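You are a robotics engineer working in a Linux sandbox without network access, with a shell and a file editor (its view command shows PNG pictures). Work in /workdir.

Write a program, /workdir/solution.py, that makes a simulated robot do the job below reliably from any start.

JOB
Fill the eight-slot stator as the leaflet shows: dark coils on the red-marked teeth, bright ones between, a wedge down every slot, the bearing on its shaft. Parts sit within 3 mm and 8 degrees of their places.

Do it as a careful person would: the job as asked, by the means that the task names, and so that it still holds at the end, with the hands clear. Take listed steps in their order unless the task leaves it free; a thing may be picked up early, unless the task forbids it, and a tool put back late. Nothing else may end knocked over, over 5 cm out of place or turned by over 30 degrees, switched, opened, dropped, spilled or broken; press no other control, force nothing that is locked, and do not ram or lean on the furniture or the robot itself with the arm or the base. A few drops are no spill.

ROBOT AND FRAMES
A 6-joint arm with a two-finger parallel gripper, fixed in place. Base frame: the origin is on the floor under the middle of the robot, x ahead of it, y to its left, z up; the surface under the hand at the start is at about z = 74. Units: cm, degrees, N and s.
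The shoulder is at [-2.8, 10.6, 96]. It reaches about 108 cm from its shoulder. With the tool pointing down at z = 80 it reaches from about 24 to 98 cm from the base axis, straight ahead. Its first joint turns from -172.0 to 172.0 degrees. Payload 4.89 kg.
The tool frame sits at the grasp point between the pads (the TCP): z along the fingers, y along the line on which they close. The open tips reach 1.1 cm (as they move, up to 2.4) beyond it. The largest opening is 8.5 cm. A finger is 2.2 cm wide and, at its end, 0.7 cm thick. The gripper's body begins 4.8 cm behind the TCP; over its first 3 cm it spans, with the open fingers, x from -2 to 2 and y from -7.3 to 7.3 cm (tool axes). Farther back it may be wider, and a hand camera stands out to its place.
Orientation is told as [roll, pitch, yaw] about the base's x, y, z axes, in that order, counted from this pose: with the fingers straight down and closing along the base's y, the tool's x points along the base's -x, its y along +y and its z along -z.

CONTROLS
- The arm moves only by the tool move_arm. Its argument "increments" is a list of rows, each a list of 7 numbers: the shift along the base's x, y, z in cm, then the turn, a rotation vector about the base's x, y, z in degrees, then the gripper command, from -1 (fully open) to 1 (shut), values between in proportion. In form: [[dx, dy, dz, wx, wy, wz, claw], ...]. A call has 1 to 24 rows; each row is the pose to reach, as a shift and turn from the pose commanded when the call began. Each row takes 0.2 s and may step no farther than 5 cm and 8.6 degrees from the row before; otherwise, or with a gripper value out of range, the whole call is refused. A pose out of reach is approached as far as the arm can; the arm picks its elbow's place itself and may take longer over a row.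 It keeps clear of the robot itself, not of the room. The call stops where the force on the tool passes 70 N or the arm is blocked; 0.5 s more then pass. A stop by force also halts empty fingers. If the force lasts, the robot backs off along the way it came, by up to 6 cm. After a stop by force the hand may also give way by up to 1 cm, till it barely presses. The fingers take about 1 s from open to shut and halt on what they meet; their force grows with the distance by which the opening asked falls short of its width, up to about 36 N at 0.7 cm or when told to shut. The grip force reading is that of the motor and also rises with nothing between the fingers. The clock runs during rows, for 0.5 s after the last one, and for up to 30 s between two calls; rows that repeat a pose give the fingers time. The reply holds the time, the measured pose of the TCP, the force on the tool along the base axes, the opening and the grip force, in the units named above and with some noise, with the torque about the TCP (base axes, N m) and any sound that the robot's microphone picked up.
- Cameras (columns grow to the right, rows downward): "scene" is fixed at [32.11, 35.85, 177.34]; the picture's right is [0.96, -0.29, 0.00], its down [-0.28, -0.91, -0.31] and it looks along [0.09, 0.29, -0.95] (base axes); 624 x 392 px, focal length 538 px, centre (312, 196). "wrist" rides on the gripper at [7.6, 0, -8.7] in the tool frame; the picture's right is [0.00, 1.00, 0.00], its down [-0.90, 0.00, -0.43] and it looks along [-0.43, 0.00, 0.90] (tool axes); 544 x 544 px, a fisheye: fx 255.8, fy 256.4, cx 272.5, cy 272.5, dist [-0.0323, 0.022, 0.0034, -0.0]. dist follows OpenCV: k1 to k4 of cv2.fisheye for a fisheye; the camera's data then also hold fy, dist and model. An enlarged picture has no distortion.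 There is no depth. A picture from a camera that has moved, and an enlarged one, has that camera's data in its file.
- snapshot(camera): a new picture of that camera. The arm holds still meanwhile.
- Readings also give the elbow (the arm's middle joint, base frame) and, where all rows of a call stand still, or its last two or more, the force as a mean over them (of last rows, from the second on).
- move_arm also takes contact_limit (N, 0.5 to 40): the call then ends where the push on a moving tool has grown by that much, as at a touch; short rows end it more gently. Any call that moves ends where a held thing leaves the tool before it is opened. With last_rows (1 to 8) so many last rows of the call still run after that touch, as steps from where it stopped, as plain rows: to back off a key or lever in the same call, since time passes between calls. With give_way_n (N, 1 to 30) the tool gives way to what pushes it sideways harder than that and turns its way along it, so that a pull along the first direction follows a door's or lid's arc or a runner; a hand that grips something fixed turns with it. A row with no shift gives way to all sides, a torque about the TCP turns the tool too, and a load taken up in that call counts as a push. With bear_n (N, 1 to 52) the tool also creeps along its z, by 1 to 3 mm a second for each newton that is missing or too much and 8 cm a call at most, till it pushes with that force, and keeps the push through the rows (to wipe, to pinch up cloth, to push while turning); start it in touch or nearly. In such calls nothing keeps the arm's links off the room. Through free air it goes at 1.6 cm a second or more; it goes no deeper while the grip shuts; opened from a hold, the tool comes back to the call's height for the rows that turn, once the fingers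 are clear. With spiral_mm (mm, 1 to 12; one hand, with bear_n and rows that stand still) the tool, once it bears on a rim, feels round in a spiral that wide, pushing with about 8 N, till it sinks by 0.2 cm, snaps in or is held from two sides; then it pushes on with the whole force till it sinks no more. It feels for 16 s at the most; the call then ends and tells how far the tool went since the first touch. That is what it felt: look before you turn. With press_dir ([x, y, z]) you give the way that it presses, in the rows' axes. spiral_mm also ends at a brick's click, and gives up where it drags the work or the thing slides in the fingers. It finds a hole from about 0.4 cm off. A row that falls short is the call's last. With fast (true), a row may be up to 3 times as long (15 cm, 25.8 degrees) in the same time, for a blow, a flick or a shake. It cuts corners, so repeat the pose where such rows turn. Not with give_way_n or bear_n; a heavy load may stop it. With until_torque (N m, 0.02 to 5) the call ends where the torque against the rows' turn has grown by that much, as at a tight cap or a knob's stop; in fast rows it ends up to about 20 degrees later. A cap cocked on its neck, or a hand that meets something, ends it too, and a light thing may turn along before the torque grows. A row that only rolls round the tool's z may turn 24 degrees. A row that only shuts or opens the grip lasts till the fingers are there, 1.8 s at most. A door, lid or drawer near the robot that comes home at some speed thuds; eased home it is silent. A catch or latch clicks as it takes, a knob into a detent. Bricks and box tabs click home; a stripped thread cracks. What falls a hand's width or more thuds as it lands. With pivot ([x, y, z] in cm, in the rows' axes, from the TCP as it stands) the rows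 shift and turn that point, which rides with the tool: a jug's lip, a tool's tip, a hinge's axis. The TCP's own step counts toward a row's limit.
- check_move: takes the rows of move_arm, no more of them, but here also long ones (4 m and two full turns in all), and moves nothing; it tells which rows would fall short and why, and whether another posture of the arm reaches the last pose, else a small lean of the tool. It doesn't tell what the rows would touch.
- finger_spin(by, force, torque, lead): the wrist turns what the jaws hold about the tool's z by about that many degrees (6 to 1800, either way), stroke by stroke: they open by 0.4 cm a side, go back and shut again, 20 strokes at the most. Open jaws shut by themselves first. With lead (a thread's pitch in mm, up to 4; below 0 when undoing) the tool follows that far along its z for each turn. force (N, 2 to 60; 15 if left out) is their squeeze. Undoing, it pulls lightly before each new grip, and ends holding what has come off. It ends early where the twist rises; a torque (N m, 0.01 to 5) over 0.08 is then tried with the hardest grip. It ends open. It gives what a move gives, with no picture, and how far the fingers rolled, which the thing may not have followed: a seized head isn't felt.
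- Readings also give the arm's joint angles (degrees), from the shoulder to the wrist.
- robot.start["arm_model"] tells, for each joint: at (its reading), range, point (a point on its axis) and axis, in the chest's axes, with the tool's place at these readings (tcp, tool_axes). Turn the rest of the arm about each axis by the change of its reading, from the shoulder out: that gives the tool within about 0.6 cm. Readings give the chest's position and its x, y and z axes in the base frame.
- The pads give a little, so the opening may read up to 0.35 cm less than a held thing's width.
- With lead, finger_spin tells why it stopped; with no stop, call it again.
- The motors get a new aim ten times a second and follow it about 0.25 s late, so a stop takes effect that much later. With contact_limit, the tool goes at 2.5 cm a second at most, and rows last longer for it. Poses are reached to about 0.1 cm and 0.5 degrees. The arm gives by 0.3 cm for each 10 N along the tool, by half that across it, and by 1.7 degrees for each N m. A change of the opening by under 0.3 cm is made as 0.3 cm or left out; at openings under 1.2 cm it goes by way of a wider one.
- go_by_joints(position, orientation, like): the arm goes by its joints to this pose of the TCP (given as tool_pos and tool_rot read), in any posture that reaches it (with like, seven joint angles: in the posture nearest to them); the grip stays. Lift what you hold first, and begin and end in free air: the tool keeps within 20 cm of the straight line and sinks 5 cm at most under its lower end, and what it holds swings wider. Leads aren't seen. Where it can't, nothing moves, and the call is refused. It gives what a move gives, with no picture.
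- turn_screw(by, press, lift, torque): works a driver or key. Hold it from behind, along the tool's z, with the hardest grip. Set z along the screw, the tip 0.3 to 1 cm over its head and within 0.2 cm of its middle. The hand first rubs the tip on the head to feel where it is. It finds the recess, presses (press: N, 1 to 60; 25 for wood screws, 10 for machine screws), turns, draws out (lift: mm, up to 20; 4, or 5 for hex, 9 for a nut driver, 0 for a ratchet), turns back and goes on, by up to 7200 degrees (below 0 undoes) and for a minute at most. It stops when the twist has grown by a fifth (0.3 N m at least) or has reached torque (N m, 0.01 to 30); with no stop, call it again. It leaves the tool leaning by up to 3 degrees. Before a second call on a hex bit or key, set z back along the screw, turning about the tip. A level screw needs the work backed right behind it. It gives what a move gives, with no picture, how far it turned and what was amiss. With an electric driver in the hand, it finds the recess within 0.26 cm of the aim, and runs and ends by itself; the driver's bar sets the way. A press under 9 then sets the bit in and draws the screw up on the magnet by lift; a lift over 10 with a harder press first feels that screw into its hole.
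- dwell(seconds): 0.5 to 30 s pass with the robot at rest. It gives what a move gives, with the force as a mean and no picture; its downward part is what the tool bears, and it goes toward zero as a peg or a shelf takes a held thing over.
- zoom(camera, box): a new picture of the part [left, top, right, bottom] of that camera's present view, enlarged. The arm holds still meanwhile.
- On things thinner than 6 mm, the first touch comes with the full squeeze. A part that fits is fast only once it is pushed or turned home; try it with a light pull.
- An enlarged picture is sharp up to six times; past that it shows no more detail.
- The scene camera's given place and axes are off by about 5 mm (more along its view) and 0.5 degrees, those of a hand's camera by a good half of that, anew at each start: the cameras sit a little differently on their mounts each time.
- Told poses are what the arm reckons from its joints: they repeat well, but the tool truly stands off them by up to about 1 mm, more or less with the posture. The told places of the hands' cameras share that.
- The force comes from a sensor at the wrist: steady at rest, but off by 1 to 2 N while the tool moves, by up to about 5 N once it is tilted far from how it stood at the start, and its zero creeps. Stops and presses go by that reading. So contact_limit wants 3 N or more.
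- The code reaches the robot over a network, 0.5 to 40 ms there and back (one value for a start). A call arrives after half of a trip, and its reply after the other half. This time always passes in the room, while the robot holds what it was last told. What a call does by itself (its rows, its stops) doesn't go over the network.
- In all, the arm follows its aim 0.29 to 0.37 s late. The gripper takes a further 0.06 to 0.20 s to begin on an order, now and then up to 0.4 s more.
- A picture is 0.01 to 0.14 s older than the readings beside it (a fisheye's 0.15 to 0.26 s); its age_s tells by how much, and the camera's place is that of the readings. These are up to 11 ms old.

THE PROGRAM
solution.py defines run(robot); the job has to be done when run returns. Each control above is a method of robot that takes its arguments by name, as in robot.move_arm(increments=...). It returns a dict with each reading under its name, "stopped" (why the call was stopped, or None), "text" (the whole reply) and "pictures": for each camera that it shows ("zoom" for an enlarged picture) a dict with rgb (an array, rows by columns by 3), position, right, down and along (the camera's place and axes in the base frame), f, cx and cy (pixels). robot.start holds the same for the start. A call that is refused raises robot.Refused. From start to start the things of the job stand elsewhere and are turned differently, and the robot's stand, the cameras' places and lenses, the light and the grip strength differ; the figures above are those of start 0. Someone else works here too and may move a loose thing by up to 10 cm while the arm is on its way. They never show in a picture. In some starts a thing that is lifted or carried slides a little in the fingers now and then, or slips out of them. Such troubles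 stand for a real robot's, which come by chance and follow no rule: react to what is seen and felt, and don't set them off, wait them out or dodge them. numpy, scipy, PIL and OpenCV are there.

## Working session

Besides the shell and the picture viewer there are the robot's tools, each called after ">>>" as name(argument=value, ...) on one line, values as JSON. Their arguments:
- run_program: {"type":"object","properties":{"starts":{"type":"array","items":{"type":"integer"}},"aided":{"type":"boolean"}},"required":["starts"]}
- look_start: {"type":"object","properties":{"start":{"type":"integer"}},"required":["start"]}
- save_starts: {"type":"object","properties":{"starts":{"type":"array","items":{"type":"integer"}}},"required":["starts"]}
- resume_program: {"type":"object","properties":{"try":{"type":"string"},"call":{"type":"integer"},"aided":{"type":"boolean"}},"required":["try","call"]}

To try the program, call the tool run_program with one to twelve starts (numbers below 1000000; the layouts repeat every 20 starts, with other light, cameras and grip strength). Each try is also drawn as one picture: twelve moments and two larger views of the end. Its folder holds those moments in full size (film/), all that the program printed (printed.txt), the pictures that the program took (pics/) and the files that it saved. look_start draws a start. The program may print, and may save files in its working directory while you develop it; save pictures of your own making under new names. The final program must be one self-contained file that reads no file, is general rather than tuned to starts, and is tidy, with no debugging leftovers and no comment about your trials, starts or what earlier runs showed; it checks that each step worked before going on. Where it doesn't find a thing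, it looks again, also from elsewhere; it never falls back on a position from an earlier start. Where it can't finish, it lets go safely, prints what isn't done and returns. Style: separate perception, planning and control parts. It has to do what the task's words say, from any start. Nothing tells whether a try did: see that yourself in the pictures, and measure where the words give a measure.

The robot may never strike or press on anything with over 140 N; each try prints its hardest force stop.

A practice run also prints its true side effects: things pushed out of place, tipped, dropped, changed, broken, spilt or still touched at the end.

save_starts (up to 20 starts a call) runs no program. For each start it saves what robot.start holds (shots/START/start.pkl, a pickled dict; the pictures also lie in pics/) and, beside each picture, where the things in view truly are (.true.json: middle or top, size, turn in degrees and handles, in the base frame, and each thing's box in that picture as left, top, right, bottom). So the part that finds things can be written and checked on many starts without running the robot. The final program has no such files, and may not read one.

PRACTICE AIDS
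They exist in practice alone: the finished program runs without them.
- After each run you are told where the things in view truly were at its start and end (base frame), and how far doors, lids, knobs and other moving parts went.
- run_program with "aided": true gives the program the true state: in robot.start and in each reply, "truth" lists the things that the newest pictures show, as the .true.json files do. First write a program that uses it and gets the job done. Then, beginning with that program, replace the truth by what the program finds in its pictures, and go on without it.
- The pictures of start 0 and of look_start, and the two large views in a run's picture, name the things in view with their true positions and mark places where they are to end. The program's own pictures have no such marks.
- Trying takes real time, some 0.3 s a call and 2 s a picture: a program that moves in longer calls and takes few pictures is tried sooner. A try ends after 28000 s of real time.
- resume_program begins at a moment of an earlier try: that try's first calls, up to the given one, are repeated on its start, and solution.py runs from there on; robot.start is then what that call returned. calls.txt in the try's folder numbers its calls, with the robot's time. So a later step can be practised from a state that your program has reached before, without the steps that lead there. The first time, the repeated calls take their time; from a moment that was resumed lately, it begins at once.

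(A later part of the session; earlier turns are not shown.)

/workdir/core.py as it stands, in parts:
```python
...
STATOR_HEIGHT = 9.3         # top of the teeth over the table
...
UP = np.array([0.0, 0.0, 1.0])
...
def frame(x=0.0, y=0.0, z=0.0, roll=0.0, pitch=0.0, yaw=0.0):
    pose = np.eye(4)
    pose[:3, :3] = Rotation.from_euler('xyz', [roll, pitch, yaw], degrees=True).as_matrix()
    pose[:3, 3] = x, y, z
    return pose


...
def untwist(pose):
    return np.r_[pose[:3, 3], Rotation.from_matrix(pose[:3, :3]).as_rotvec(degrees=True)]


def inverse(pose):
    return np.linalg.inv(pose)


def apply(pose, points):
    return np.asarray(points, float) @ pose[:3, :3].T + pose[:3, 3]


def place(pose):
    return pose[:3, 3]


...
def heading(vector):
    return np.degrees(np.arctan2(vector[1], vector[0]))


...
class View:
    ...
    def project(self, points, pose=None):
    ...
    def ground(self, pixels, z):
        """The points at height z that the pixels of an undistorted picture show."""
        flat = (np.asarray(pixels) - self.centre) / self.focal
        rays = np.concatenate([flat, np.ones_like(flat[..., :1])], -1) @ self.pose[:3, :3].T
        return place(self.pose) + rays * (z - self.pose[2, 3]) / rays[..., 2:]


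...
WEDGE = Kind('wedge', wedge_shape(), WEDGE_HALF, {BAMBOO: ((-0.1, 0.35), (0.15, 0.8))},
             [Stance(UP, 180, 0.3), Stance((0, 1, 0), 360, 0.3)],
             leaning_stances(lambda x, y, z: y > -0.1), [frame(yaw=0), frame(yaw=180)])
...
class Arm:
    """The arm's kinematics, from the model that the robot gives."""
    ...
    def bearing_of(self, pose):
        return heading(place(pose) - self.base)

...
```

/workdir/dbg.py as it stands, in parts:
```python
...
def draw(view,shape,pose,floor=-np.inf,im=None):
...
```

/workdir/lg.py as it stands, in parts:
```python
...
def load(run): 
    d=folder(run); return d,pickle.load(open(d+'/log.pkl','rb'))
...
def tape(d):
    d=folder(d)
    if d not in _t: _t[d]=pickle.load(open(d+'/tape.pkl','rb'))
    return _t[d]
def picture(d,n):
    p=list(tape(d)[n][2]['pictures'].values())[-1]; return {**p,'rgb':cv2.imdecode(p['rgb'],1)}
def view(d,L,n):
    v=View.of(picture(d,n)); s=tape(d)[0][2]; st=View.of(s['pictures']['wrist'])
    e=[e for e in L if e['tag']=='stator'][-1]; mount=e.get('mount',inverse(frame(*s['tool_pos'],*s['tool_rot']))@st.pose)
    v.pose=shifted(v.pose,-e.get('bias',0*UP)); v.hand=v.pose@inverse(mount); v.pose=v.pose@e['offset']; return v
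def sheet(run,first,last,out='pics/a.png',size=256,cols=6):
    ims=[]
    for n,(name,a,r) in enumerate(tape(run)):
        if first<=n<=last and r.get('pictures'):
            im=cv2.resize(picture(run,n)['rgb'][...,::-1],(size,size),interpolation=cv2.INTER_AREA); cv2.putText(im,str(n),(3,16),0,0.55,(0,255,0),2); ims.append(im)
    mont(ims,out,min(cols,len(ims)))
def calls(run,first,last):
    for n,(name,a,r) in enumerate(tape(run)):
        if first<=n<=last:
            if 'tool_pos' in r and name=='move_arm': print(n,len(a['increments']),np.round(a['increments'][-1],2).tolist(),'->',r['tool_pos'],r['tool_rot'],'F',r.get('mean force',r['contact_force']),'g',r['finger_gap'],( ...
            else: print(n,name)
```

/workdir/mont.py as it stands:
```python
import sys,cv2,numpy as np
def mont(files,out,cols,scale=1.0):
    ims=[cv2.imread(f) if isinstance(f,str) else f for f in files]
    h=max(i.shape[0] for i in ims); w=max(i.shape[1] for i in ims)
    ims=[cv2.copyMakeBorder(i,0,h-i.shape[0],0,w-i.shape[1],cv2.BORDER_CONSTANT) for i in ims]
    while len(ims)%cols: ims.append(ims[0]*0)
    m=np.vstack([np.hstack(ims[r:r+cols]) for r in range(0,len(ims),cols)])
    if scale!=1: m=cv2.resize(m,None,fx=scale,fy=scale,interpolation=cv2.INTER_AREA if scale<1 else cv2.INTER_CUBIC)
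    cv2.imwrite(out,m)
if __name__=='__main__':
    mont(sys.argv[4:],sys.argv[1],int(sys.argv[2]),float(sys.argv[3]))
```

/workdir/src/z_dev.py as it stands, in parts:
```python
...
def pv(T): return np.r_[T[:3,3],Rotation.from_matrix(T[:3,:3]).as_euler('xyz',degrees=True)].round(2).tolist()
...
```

```bash
cd /workdir; cat > t23.py <<'E'
from lg import *
def bench(run):
    d,L=load(run); S=[e for e in L if e['tag']=='stator'][-1]['pose']; arm=Arm(tape(run)[0][2]); o=arm.bearing_of(S)
    return inverse(frame(*(place(S)-STATOR_HEIGHT*UP),yaw=o+(heading(S[:,0])-o+45)%90-45))
def loose(run,call,name='wedge'):
    B=bench(run); out=[]
    for x in tape(run)[call][2].get('truth') or []:
        if name in x['name']:
            p=apply(B,x['centre']); out.append((x['name'],p.round(1).tolist(),np.round(x['size'],1).tolist()))
    return out
if __name__=='__main__':
    for run,c in (('021_start9',555),('021_start9',557),('021_start16',764),('021_start16',772),('021_start16',774)):
        while not tape(run)[c][2].get('pictures'): c+=1
        print(run,c,[(n[-1],p,s) for n,p,s in loose(run,c) if abs(p[2]-2.8)>0.1])
    print(tape('021_start9')[555][2]['truth'][0] if tape('021_start9')[555][2].get('truth') else None)
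E
python3 t23.py; cat t16.py | head -30; cat dbg.py | head -30; python3 -c "
from lg import *
sheet('021_start9',553,608,size=250,cols=7)"
```

```text
021_start9 555 [('e', [2.9, -28.5, 2.4], [0.3, 3.8, 3.2])]
021_start9 557 [('e', [2.9, -28.5, 2.4], [0.3, 3.8, 3.2])]
021_start16 764 [('e', [-14.8, -4.8, 0.2], [0.3, 3.8, 3.2]), ('e', [5.0, 2.2, 8.9], [0.3, 3.8, 3.2]), ('e', [-1.8, -26.0, 2.9], [0.3, 3.8, 3.2]), ('e', [2.9, -5.6, 1.7], [0.3, 3.8, 3.2]), ('e', [5.3, -16.0, 2.9], [0.3, 3.8, 3.2]), ('e', [5.3, -21.0, 2.9], [0.3, 3.8, 3.2]), ('e', [5.2, -26.0, 2.9], [0.3, 3.8, 3.2]), ('e', [5.2, -31.0, 2.9], [0.3, 3.8, 3.2])]
021_start16 772 [('e', [-14.8, -4.8, 0.2], [0.3, 3.8, 3.2]), ('e', [5.0, 2.2, 8.9], [0.3, 3.8, 3.2]), ('e', [-1.8, -26.0, 2.9], [0.3, 3.8, 3.2]), ('e', [2.9, -5.6, 1.7], [0.3, 3.8, 3.2]), ('e', [5.3, -16.0, 2.9], [0.3, 3.8, 3.2]), ('e', [5.3, -21.0, 2.9], [0.3, 3.8, 3.2]), ('e', [5.2, -26.0, 2.9], [0.3, 3.8, 3.2]), ('e', [5.2, -31.0, 2.9], [0.3, 3.8, 3.2])]
021_start16 774 [('e', [-14.8, -4.8, 0.2], [0.3, 3.8, 3.2]), ('e', [5.0, 2.2, 8.9], [0.3, 3.8, 3.2]), ('e', [-1.8, -26.0, 2.9], [0.3, 3.8, 3.2]), ('e', [2.9, -5.6, 1.7], [0.3, 3.8, 3.2]), ('e', [5.3, -16.0, 2.9], [0.3, 3.8, 3.2]), ('e', [5.3, -21.0, 2.9], [0.3, 3.8, 3.2]), ('e', [5.2, -26.0, 2.9], [0.3, 3.8, 3.2]), ('e', [5.2, -31.0, 2.9], [0.3, 3.8, 3.2])]
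{'name': 'dark running coil', 'centre': [58.0, 21.2, 82.1], 'size': [1.6, 2.6, 4.4], 'yaw': -90.0, 'tilt': 0, 'foot_top_z': [79.9, 84.3]}
from lg import *
import collections
def world(run,upto=None):
    d,L=load(run); s=tape(run)[0][2]
    e=[e for e in L if e['tag']=='stator'][-1]; S=e['pose']
    arm=Arm(s); out=arm.bearing_of(S)
    bench=frame(*(place(S)-STATOR_HEIGHT*UP),yaw=out+(heading(S[:,0])-out+45)%90-45)
    room=Room(S,bench); sv=[e for e in L if e['tag']=='survey'][0]
    if sv['leaflet']: room.add_leaflet(*sv['leaflet'])
    K={k.name:k for k in KINDS}
    parts=[Part(K[n],p,s_) for n,p,s_ in sv['parts']]
    room.add_tray([p for p in parts if 'coil' in p.kind.name]); room.add_tray([p for p in parts if p.kind is WEDGE])
    return Planner(arm,room,place(e['mount'])),parts,L
if __name__=='__main__':
    P,parts,L=world('020_start13'); room=P.room
    room.parts=[p for p in parts if 'coil' not in p.kind.name]
    e=[e for e in L if e['tag']=='examine' and e['call']==459][0]
    part=Part(BRIGHT_COIL,e['found'][0][0],1)
    print(pv(inverse(room.bench)@part.pose), pv(inverse(room.bench)@room.leaflet[0].pose))
    for g in grips_on(part):
        ready,above=approach_to(g.pose); gap=g.width+SPARE
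        ps=g.pose,above,ready
        if g.axis==1 or abs(tilt(g.pose))<1: print(g.axis,pv(inverse(room.bench)@g.pose).round(0),[round(room.clearance(p,gap),2) for p in ps],[P.arm.links(p) is not None for p in ps],P.reaches(g.pose))
import pickle, numpy as np, cv2
from core import *
from mont import mont
np.set_printoptions(suppress=True,precision=3,linewidth=170)
def draw(view,shape,pose,floor=-np.inf,im=None):
    im=view.rgb[...,::-1].copy() if im is None else im
    m=match_edges(view,shape,pose,0.06,floor)
    px=view.project(apply(pose,m.edges.point)); e=np.abs(misfit(view,m,pose))
    sc=view.focal[0]/np.linalg.norm(place(pose)-place(view.pose))
    for p,f,d in zip(px,m.found,e):
        c=(0,255,0) if f and d<max(1,.04*sc) else ((0,255,255) if f else (255,0,255))
        cv2.circle(im,tuple(np.rint(p*16).astype(int).tolist()),24,c,-1,cv2.LINE_AA,4)
    return im
def pv(T): return np.r_[T[:3,3],Rotation.from_matrix(T[:3,:3]).as_euler('xyz',degrees=True)].round(3)
```

View /workdir/pics/a.png

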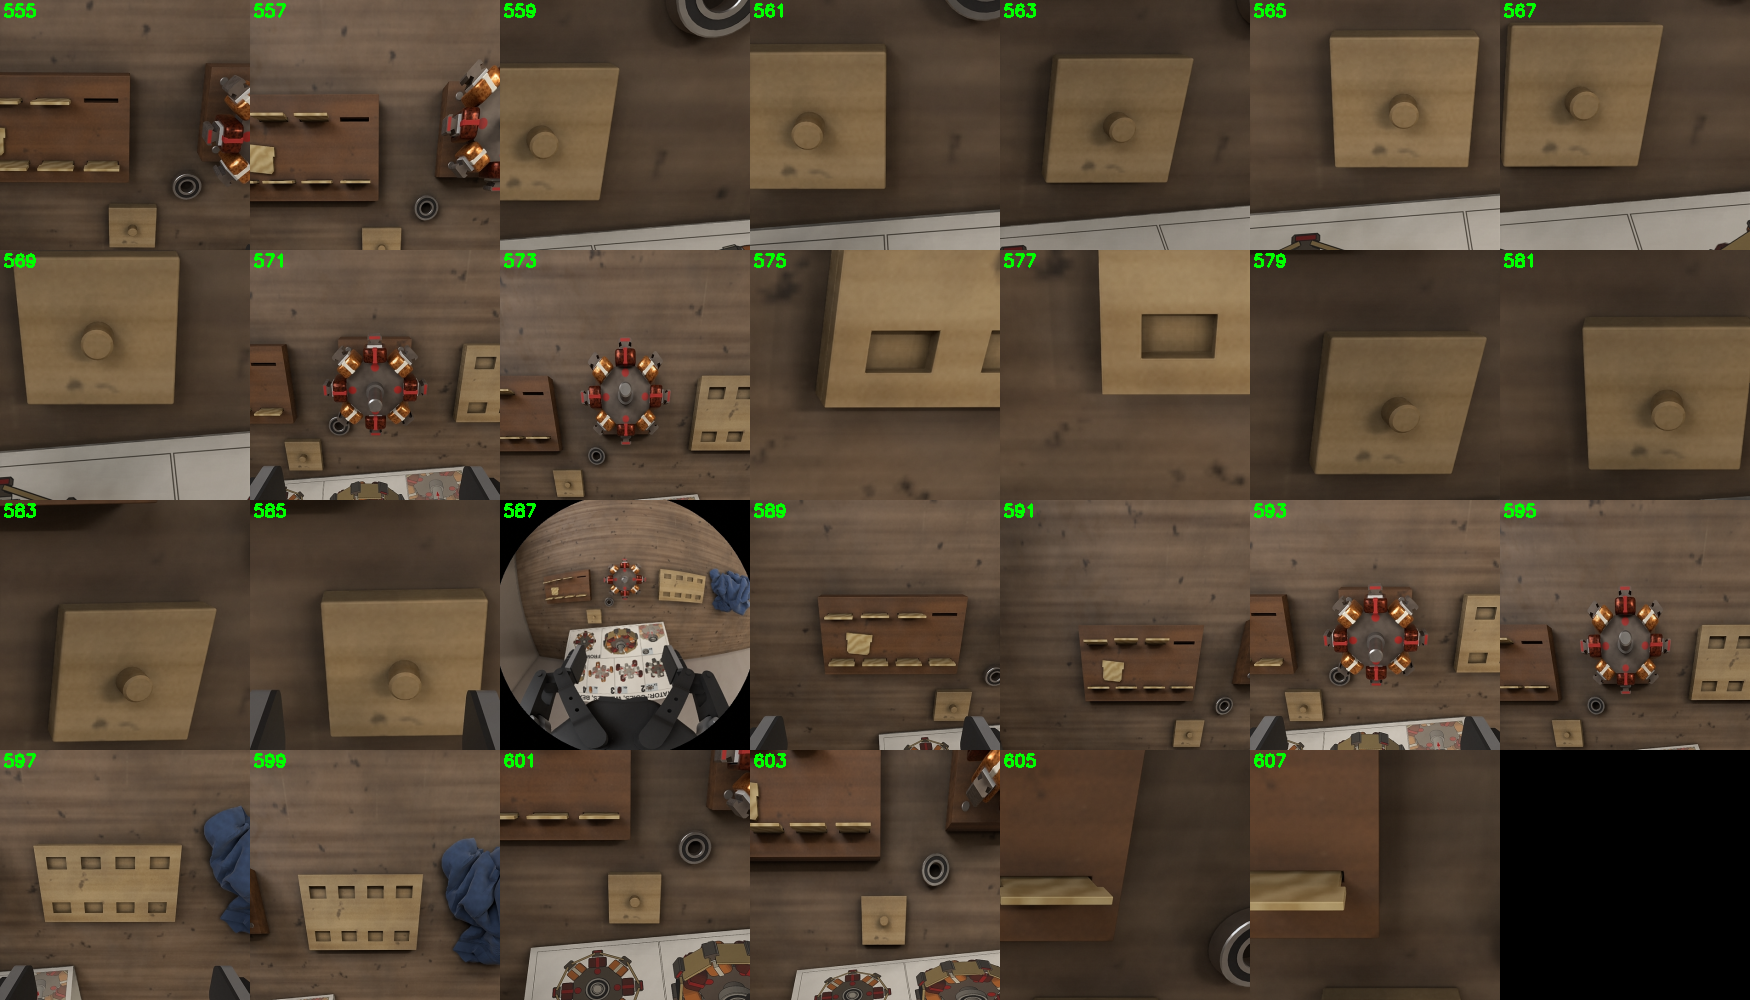

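```bash
cd /workdir; cat > t24.py <<'E'
from t23 import *
ims=[]
def box(v,im,T,half,z0,z1,c):
    for z in (z0,z1):
        P=apply(T,[(half[0]*a,half[1]*b,z) for a,b in ((1,1),(1,-1),(-1,-1),(-1,1))])
        cv2.polylines(im,[np.rint(v.project(P)).astype(np.int32)],True,c,1,cv2.LINE_AA)
for run,n in (('021_start3',1861),('021_start3',822),('021_start9',557),('021_start9',603),('021_start16',772),('021_start1',1123)):
    d,L=load(run); t=tape(run)
    while not t[n][2].get('pictures'): n-=1
    v=view(d,L,n); im=v.rgb[...,::-1].copy(); B=inverse(bench(run))
    box(v,im,B,(6,6),0,1.2,(0,255,0)); box(v,im,B,(5,5),1.2,1.2,(0,255,255))
    ims.append(cv2.resize(im,(500,500)))
mont(ims,'pics/a.png',3)
for run in ('021_start3','021_start9'):
    B=bench(run); seen={}
    for n,a,r in tape(run)[:60]:
        for x in r.get('truth') or []:
            if not any(k in x['name'] for k in('wedge','coil')) or 'tray' in x['name'] or 'rack' in x['name']: seen[x['name']]=(apply(B,x['centre']).round(1).tolist(),x['size'],round(x['yaw']+heading(B[:,0]),1))
    print(seen)
E
python3 t24.py
```

```text
{}
{}
```

View /workdir/pics/a.png

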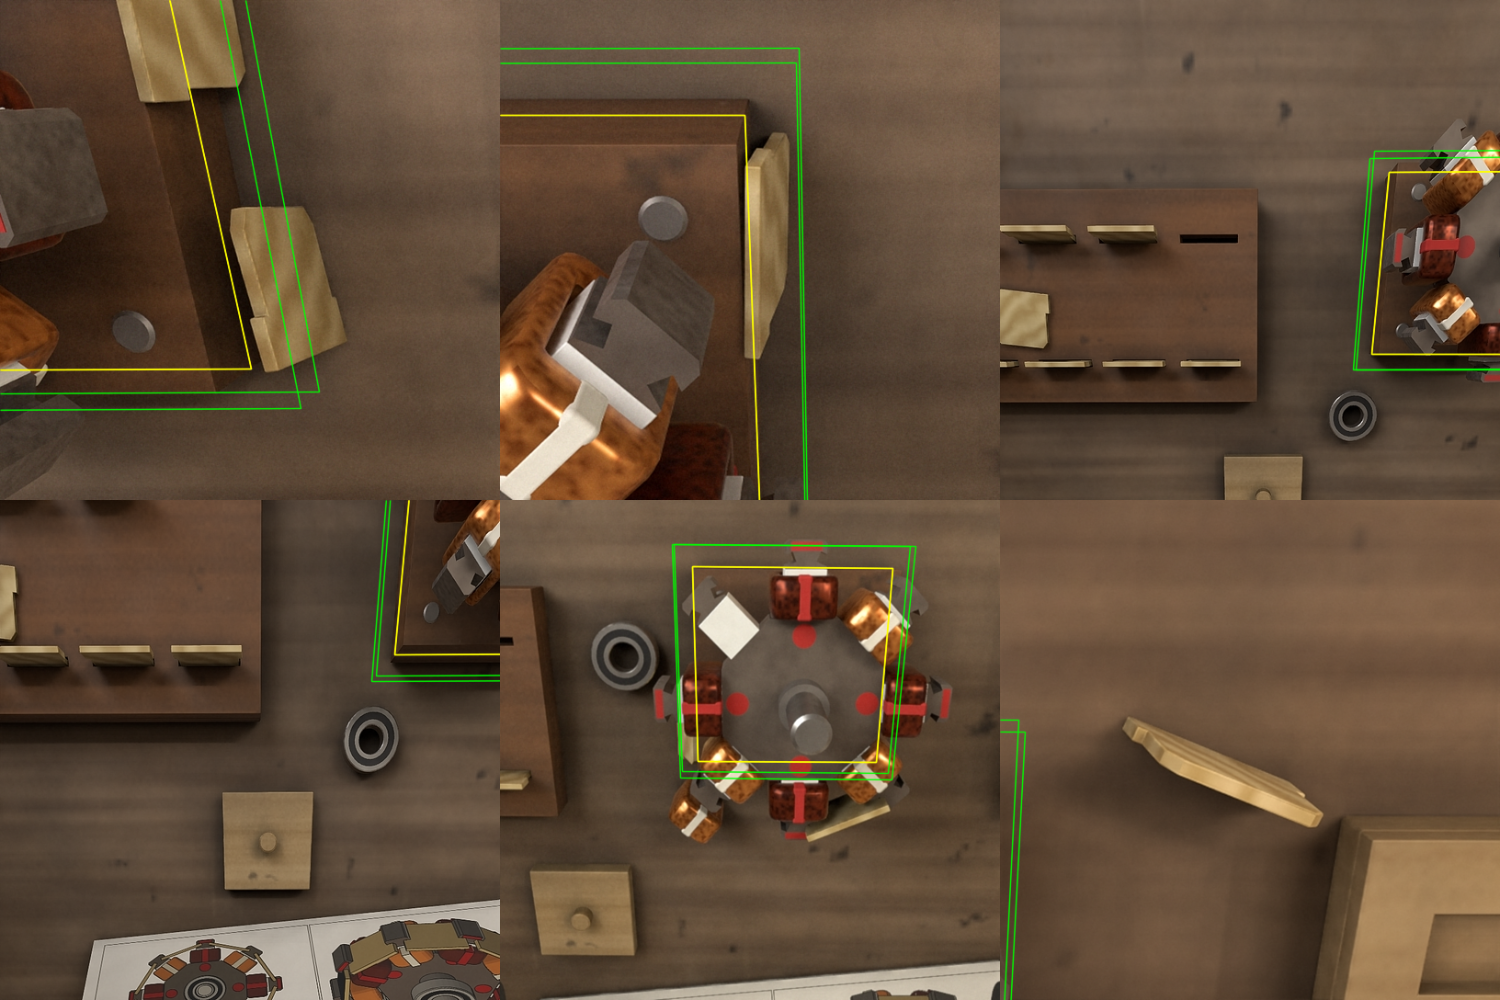

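```bash
cd /workdir; cat > t25.py <<'E'
from t23 import *
def get(run,n):
    d,L=load(run); t=tape(run)
    while not t[n][2].get('pictures'): n-=1
    return view(d,L,n),bench(run)
def show(run,n,px,zs):
    v,B=get(run,n); k=v.rgb.shape[0]/500
    print(run,n,px,[apply(B,v.ground(np.array(px)*k,inverse(B)[2,3]+z)).round(2).tolist() for z in zs])
show('021_start3',822,(248,100),[0]); show('021_start3',822,(238,146),[1.2,1.6,2.0,2.4])
show('021_start3',1861,(216,390),[1.2,1.6,2.0,2.4])
show('021_start9',603,(392,162),[0]);show('021_start9',603,(398,146),[1.2,1.6,2,2.4])
print('wedge tray'); show('021_start9',557,(257,402),[0,2.2]);show('021_start9',557,(257,188),[0,2.2]); show('021_start9',603,(260,212),[2.2]); show('021_start9',603,(260,221),[0])
print('block'); 
for p in ((223,293),(312,293),(310,389),(225,389)): show('021_start9',603,p,[1.2])
show('021_start9',603,(267,341),[1.2,2.2,3])
E
python3 t25.py; python3 - <<'E'
import sys; sys.path.insert(0,'/workdir')
from lg import *
sheet('021_start16',560,641,size=250,cols=7)
E
python3 rep2.py 021_start16 dabr 400 700 | uniq -f1 | cut -c1-130 | head -20
```

```text
021_start3 822 (248, 100) [[-4.96, 4.98, 0.0]]
021_start3 822 (238, 146) [[-4.39, 4.86, 1.2], [-4.51, 4.89, 1.6], [-4.64, 4.93, 2.0], [-4.76, 4.97, 2.4]]
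021_start3 1861 (216, 390) [[5.54, 4.06, 1.2], [5.4, 4.28, 1.6], [5.26, 4.5, 2.0], [5.12, 4.72, 2.4]]
021_start9 603 (392, 162) [[5.06, -4.83, 0.0]]
021_start9 603 (398, 146) [[4.62, -4.82, 1.2], [4.73, -4.91, 1.6], [4.84, -5.0, 2.0], [4.96, -5.09, 2.4]]
wedge tray
021_start9 557 (257, 402) [[8.22, -12.91, 0.0], [8.01, -12.93, 2.2]]
021_start9 557 (257, 188) [[-4.53, -12.94, 0.0], [-4.02, -12.96, 2.2]]
021_start9 603 (260, 212) [[8.0, -12.98, 2.2]]
021_start9 603 (260, 221) [[8.04, -12.95, 0.0]]
block
021_start9 603 (223, 293) [[12.15, -15.38, 1.2]]
021_start9 603 (312, 293) [[12.16, -9.55, 1.2]]
021_start9 603 (310, 389) [[18.03, -9.41, 1.2]]
021_start9 603 (225, 389) [[18.02, -15.4, 1.2]]
021_start9 603 (267, 341) [[14.98, -12.47, 1.2], [14.99, -12.49, 2.2], [14.99, -12.51, 3.0]]

410 br(-1.2 26.1 3.3 up009) 0.88 e0.1 >tooth8 a1 l0/0 g2.65 F LOST417 s1
434 br(7.4 -5.3 2.2 up009) 0.80 e0.1
438 br(7.4 -5.3 2.2 up009) 0.76 e0.1 >tooth8 a1 l0/0 MISS2.0
445 br(5.7 21.0 3.4 up009) 0.92 e0.1 >tooth8 a1 l0/0 g2.65 F LOST452 s1
461 br(10.5 12.3 2.1 up009) 0.86 e0.2
465 br(10.4 12.3 2.3 up009) 0.93 e0.1 >tooth8 a1 l0/0 g2.65 in1.6 f-0.1
511 br(5.8 31.0 3.4 up009) 0.87 e0.1 >tooth4 a1 l0/0 g2.65 in1.3 f0.1
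553 br(7.4 -5.3 2.2 up009) 0.78 e0.1 >tooth6 a1 l0/0 MISS1.9 ROOM
560 br(7.4 -5.3 2.1 up009) 0.83 e0.1 >tab a0 l54/36 MISS0.8 ROOM
569 br(7.4 -5.3 2.2 up009) 0.82 e0.1 NOPLAN ROOM
573 br(7.4 -5.3 2.3 up009) 0.70 e0.1 NOPLAN ROOM
577 br(7.4 -5.3 2.2 up009) 0.84 e0.1 NOPLAN ROOM
581 br(7.4 -5.3 2.2 up009) 0.85 e0.1 NOPLAN ROOM
585 br(7.4 -5.3 2.2 up009) 0.80 e0.0 NOPLAN ROOM
589 br(7.4 -5.3 2.2 up009) 0.84 e0.1 NOPLAN ROOM
593 br(7.4 -5.3 2.2 up009) 0.83 e0.1 NOPLAN ROOM
597 br(7.5 -5.4 2.2 up009) 0.74 e0.1 NOPLAN ROOM
601 br(7.4 -5.3 2.1 up009) 0.81 e0.2 NOPLAN ROOM
605 br(7.4 -5.3 2.2 up009) 0.79 e0.1 NOPLAN ROOM
```

```bash
cd /workdir; cat > t26.py <<'E'
from t23 import *
run='021_start16'; d,L=load(run); B=bench(run)
for e in L:
    if e['tag']=='plan' and e['call'] in (438,553,560): print(e['call'],pv(B@e['part']).round(1),pv(B@e['plan'][0]).round(1))
calls(run,439,442); calls(run,554,556); calls(run,561,565)
print([(n,pv(B@p).round(1).tolist()) for n,p,s in [e for e in L if e['tag']=='survey'][0]['parts'] if n=='bearing'])
ims=[]
for n in (436,438,551,553): 
    while not tape(run)[n][2].get('pictures'): n-=1
    ims.append(cv2.resize(picture(run,n)['rgb'][...,::-1],(380,380)))
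mont(ims,'pics/a.png',4)
E
python3 t26.py | cut -c1-220
```

```text
438 [  7.4  -5.3   2.2  -0.3  -0.2 140. ] [  7.4  -5.3   4.2   0.3   0.  -40. ]
553 [  7.4  -5.3   2.2  -0.3   0.1 139.7] [  7.4  -5.3   4.2   0.3   0.  -40.3]
560 [  7.4  -5.3   2.1  -0.2  -0.3 140.1] [   6.7   -6.9    4.    -0.5   54.  -102.2]
439 12 [-5.08, 11.9, -0.37, 0.1, -0.27, 59.75, 0.15] -> [65.4, 11.7, 83.64] [0.0, 0.0, -39.3] F [-0.32, 0.4, -0.43] g 3.67  
440 8 [0.01, 0.01, -4.0, 0.0, 0.0, -0.0, 0.15] -> [65.41, 11.72, 80.13] [0.0, 0.2, -39.3] F [-0.6, -0.5, 1.0] g 3.67 stopped in row 8: the force on the tool changed by as much a 
441 2 [-0.01, -0.01, 3.49, -0.0, -0.0, 0.0, 0.15] -> [65.37, 11.65, 83.59] [0.0, 0.0, -39.3] F [-0.3, -0.2, -0.7] g 3.67  
442 13 [-0.5, 19.37, 4.19, -0.26, 0.1, 37.69, 0.15] -> [64.88, 31.06, 87.8] [0.0, -0.2, -2.0] F [-0.62, 0.36, -0.26] g 3.67  
554 12 [-5.01, 11.86, -0.45, 0.12, -0.32, 59.69, 0.15] -> [65.53, 11.69, 83.58] [0.2, 0.0, -39.7] F [-0.9, 0.16, -0.2] g 3.6  
555 8 [0.01, 0.02, -4.0, -0.0, -0.0, -0.0, 0.15] -> [65.59, 11.68, 80.05] [0.2, 0.1, -39.8] F [-1.2, 0.1, -0.3] g 3.6 stopped in row 8: the force on the tool changed by as much a 
556 2 [-0.01, -0.02, 3.55, 0.0, 0.0, -0.0, 0.15] -> [65.54, 11.68, 83.58] [0.2, 0.0, -39.8] F [-0.9, 0.1, -0.4] g 3.6  
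561 21 [-11.47, 6.14, -8.21, 54.32, 9.54, -38.78, 0.14] -> [64.23, 6.89, 81.83] [-0.8, 53.9, -102.0] F [-1.41, 0.01, -2.12] g 3.73  
562 8 [0.62, 3.18, -2.35, -0.0, -0.0, -0.0, 0.14] -> [64.89, 10.08, 79.49] [-0.9, 53.9, -102.0] F [-2.0, -0.3, -1.8] g 3.73  
563 7 [0.0, -0.0, -1.5, -0.0, -0.0, -0.0, 0.14] -> [64.88, 10.04, 78.74] [-0.9, 53.9, -102.0] F [-2.1, -0.1, -1.1] g 3.73 stopped in row 6: the force on the tool changed by as much a 
564 2 [0.0, 0.0, 0.73, -0.0, -0.0, -0.0, 0.14] -> [64.89, 10.07, 79.48] [-0.9, 53.9, -102.0] F [-2.3, 0.3, -2.0] g 3.73  
565 2 [-0.62, -3.18, 2.35, 0.0, 0.0, -0.0, 0.14] -> [64.23, 6.91, 81.82] [-0.8, 53.9, -102.0] F [-1.9, 0.1, -1.6] g 3.73  
[('bearing', [-0.9, -8.8, 0.5, -6.3, 0.6, -0.6])]
```

View /workdir/pics/a.png

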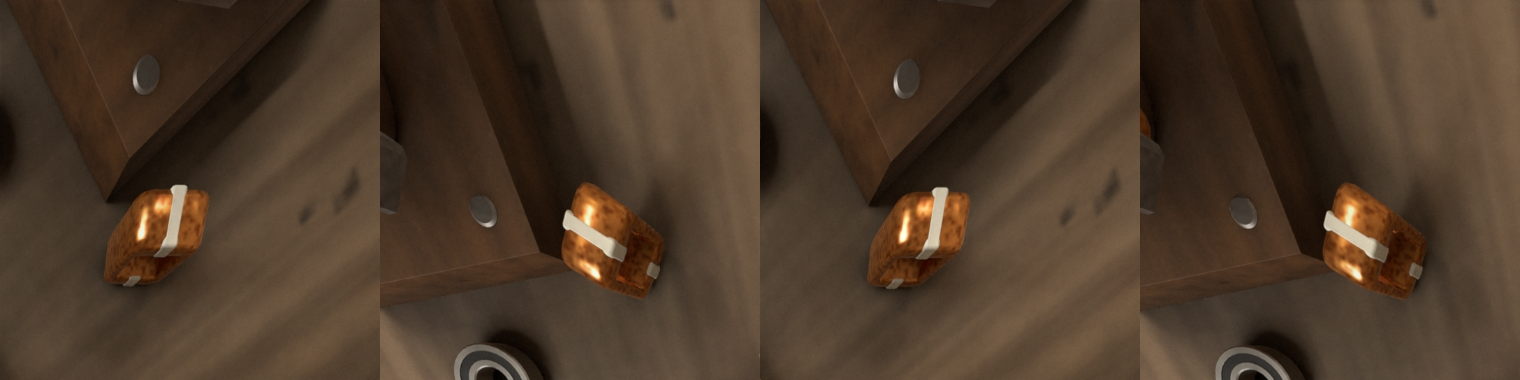

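```bash
cd /workdir; cat > t26.py <<'E'
from t23 import *
for run,c in (('021_start16',732),('021_start16',711),('021_start9',952),('021_start1',719),('021_start9',824)):
    d,L=load(run); B=bench(run)
    for e in L:
        if e['tag']=='plan' and e['call']==c: print(run,e['call'],pv(B@e['part']).round(2),pv(B@e['plan'][0]).round(2),'table',inverse(B)[2,3].round(2))
    for n,(name,a,r) in enumerate(tape(run)):
        if c+2<n<c+8 and name=='move_arm': print('   ',n,len(a['increments']),round(a['increments'][-1][2],2),'z',r['tool_pos'][2],'F',r.get('mean force',r['contact_force']),'g',r['finger_gap'],(r['stopped'] or '')[:20])
    h=[e for e in L if e['tag']=='holdfit' and e['call']>c][0]; e=[e for e in L if e['tag']=='held' and e['call']>c][0]
    if h['call']<c+12: print('  hold',h['call'],pv(e['hold']).round(2),'kept',untwist(inverse(e['hold'])@h['kept'][0]).round(2),round(h['kept'][1],2),'moved',untwist(inverse(e['hold'])@h['moved'][0]).round(2),round(h['moved'][1],2))
ims=[]
for run,c in (('021_start16',711),('021_start1',719),('021_start9',824),('021_start3',954),('021_start3',1261),('021_start1',990)):
    d,L=load(run); h=[e for e in L if e['tag']=='holdfit' and e['call']>c][0]; e=[e for e in L if e['tag']=='held' and e['call']>c][0]
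    v=view(d,L,h['call']); ims.append(cv2.resize(draw(v,WEDGE.shape,v.hand@e['found']),(400,400)))
mont(ims,'pics/a.png',3)
E
python3 t26.py | cut -c1-200
```

```text
021_start16 732 [ -15.75   -4.9    -0.01   94.48    3.97 -163.81] [-16.18  -3.91   2.06   3.97   0.   -45.81] table 73.93
    735 8 -3.99 z 77.46 F [-0.6, -0.1, -0.2] g 6.16 
    736 7 -1.5 z 76.06 F [-1.1, -0.2, 0.9] g 6.16 stopped in row 7: th
    737 3 0.0 z 76.64 F [-5.51, -3.26, 13.8] g 0.0 
    738 2 0.0 z 76.69 F [-1.89, 0.3, 0.31] g 6.16 
    739 3 1.42 z 77.45 F [-1.6, 0.4, -0.3] g 6.16 
021_start16 711 [ 7.39 -9.18  0.15 89.92  0.1  89.84] [ 7.39 -9.18  2.36 -0.08  0.   89.84] table 73.93
    714 21 -1.63 z 76.22 F [-1.4, 0.4, 1.4] g 3.92 
    715 6 -0.47 z 76.22 F [-1.2, 0.0, 0.8] g 3.92 stopped in row 4: th
    716 1 0.07 z 76.32 F [-1.3, 0.2, 0.4] g 3.92 
    717 3 0.0 z 76.34 F [-1.22, 0.31, 0.65] g 3.2 
    718 3 1.49 z 77.77 F [-0.9, 0.4, -0.3] g 3.2 
  hold 722 [ 0.   0.  -2.2 90.   0.1  0. ] kept [ 0.08 -0.06 -0.06 -0.47  0.41 -3.53] 0.62 moved [ 0.34 -0.45 -0.03 -0.04  0.68 -0.57] 0.77
021_start9 952 [   6.12   -9.77    0.07   89.19   -2.92 -119.44] [   6.18   -9.67    2.42   -0.84   16.   -105.71] table 73.97
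    955 21 -1.63 z 76.46 F [-1.0, -0.1, 0.9] g 4.61 stopped in row 21: t
    956 1 0.15 z 76.57 F [-0.4, -0.6, -0.2] g 4.61 
    957 3 0.0 z 76.91 F [-1.98, -1.15, 5.98] g 0.0 
    958 2 0.0 z 76.9 F [-0.41, -0.52, -0.04] g 4.55 
    959 2 1.28 z 77.85 F [-0.4, -0.5, -1.2] g 4.55 
021_start1 719 [ -15.89   -6.04    0.07   94.76    1.64 -160.06] [-16.73  -3.9    2.08  -2.79  53.97 107.68] table 73.81
    722 6 -1.5 z 76.15 F [-0.1, -2.6, -0.8] g 4.83 stopped in row 6: th
    723 3 0.0 z 76.22 F [-0.24, -2.69, 1.19] g 3.83 
    724 2 1.24 z 77.39 F [-0.2, -1.9, -2.1] g 3.83 
    725 2 2.35 z 79.71 F [0.2, -2.3, -1.6] g 3.83 
    726 22 9.79 z 89.55 F [-1.16, 3.12, 1.71] g 3.83 
  hold 727 [ 0.28  0.   -3.03 40.76  0.   90.  ] kept [ 0.05 -0.01  0.02  0.35  0.26  0.14] 0.39 moved [ 0.03 -0.68 -0.18 27.3   0.94 -0.07] 0.61
021_start9 824 [ -16.1    -5.1     0.06   90.33    0.06 -161.88] [-16.82  -2.92   2.15  -0.11  54.   108.03] table 73.97
    827 21 -1.63 z 76.15 F [0.6, 2.9, 1.8] g 4.84 stopped in row 21: t
    828 1 0.08 z 76.27 F [0.4, 3.2, 1.2] g 4.84 
    829 3 0.0 z 76.27 F [0.43, 3.19, 1.19] g 3.83 
    830 2 1.39 z 77.62 F [0.5, 2.9, 0.0] g 3.83 
    831 2 2.35 z 79.99 F [0.2, 2.8, 0.5] g 3.83 
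  hold 833 [ 0.35  0.   -3.09 36.33  0.   90.  ] kept [-0.03 -0.07 -0.02 -2.   -0.23  0.01] 0.8 moved [-0.03 -0.15 -0.04 -0.71 -0.27  0.1 ] 0.81
```

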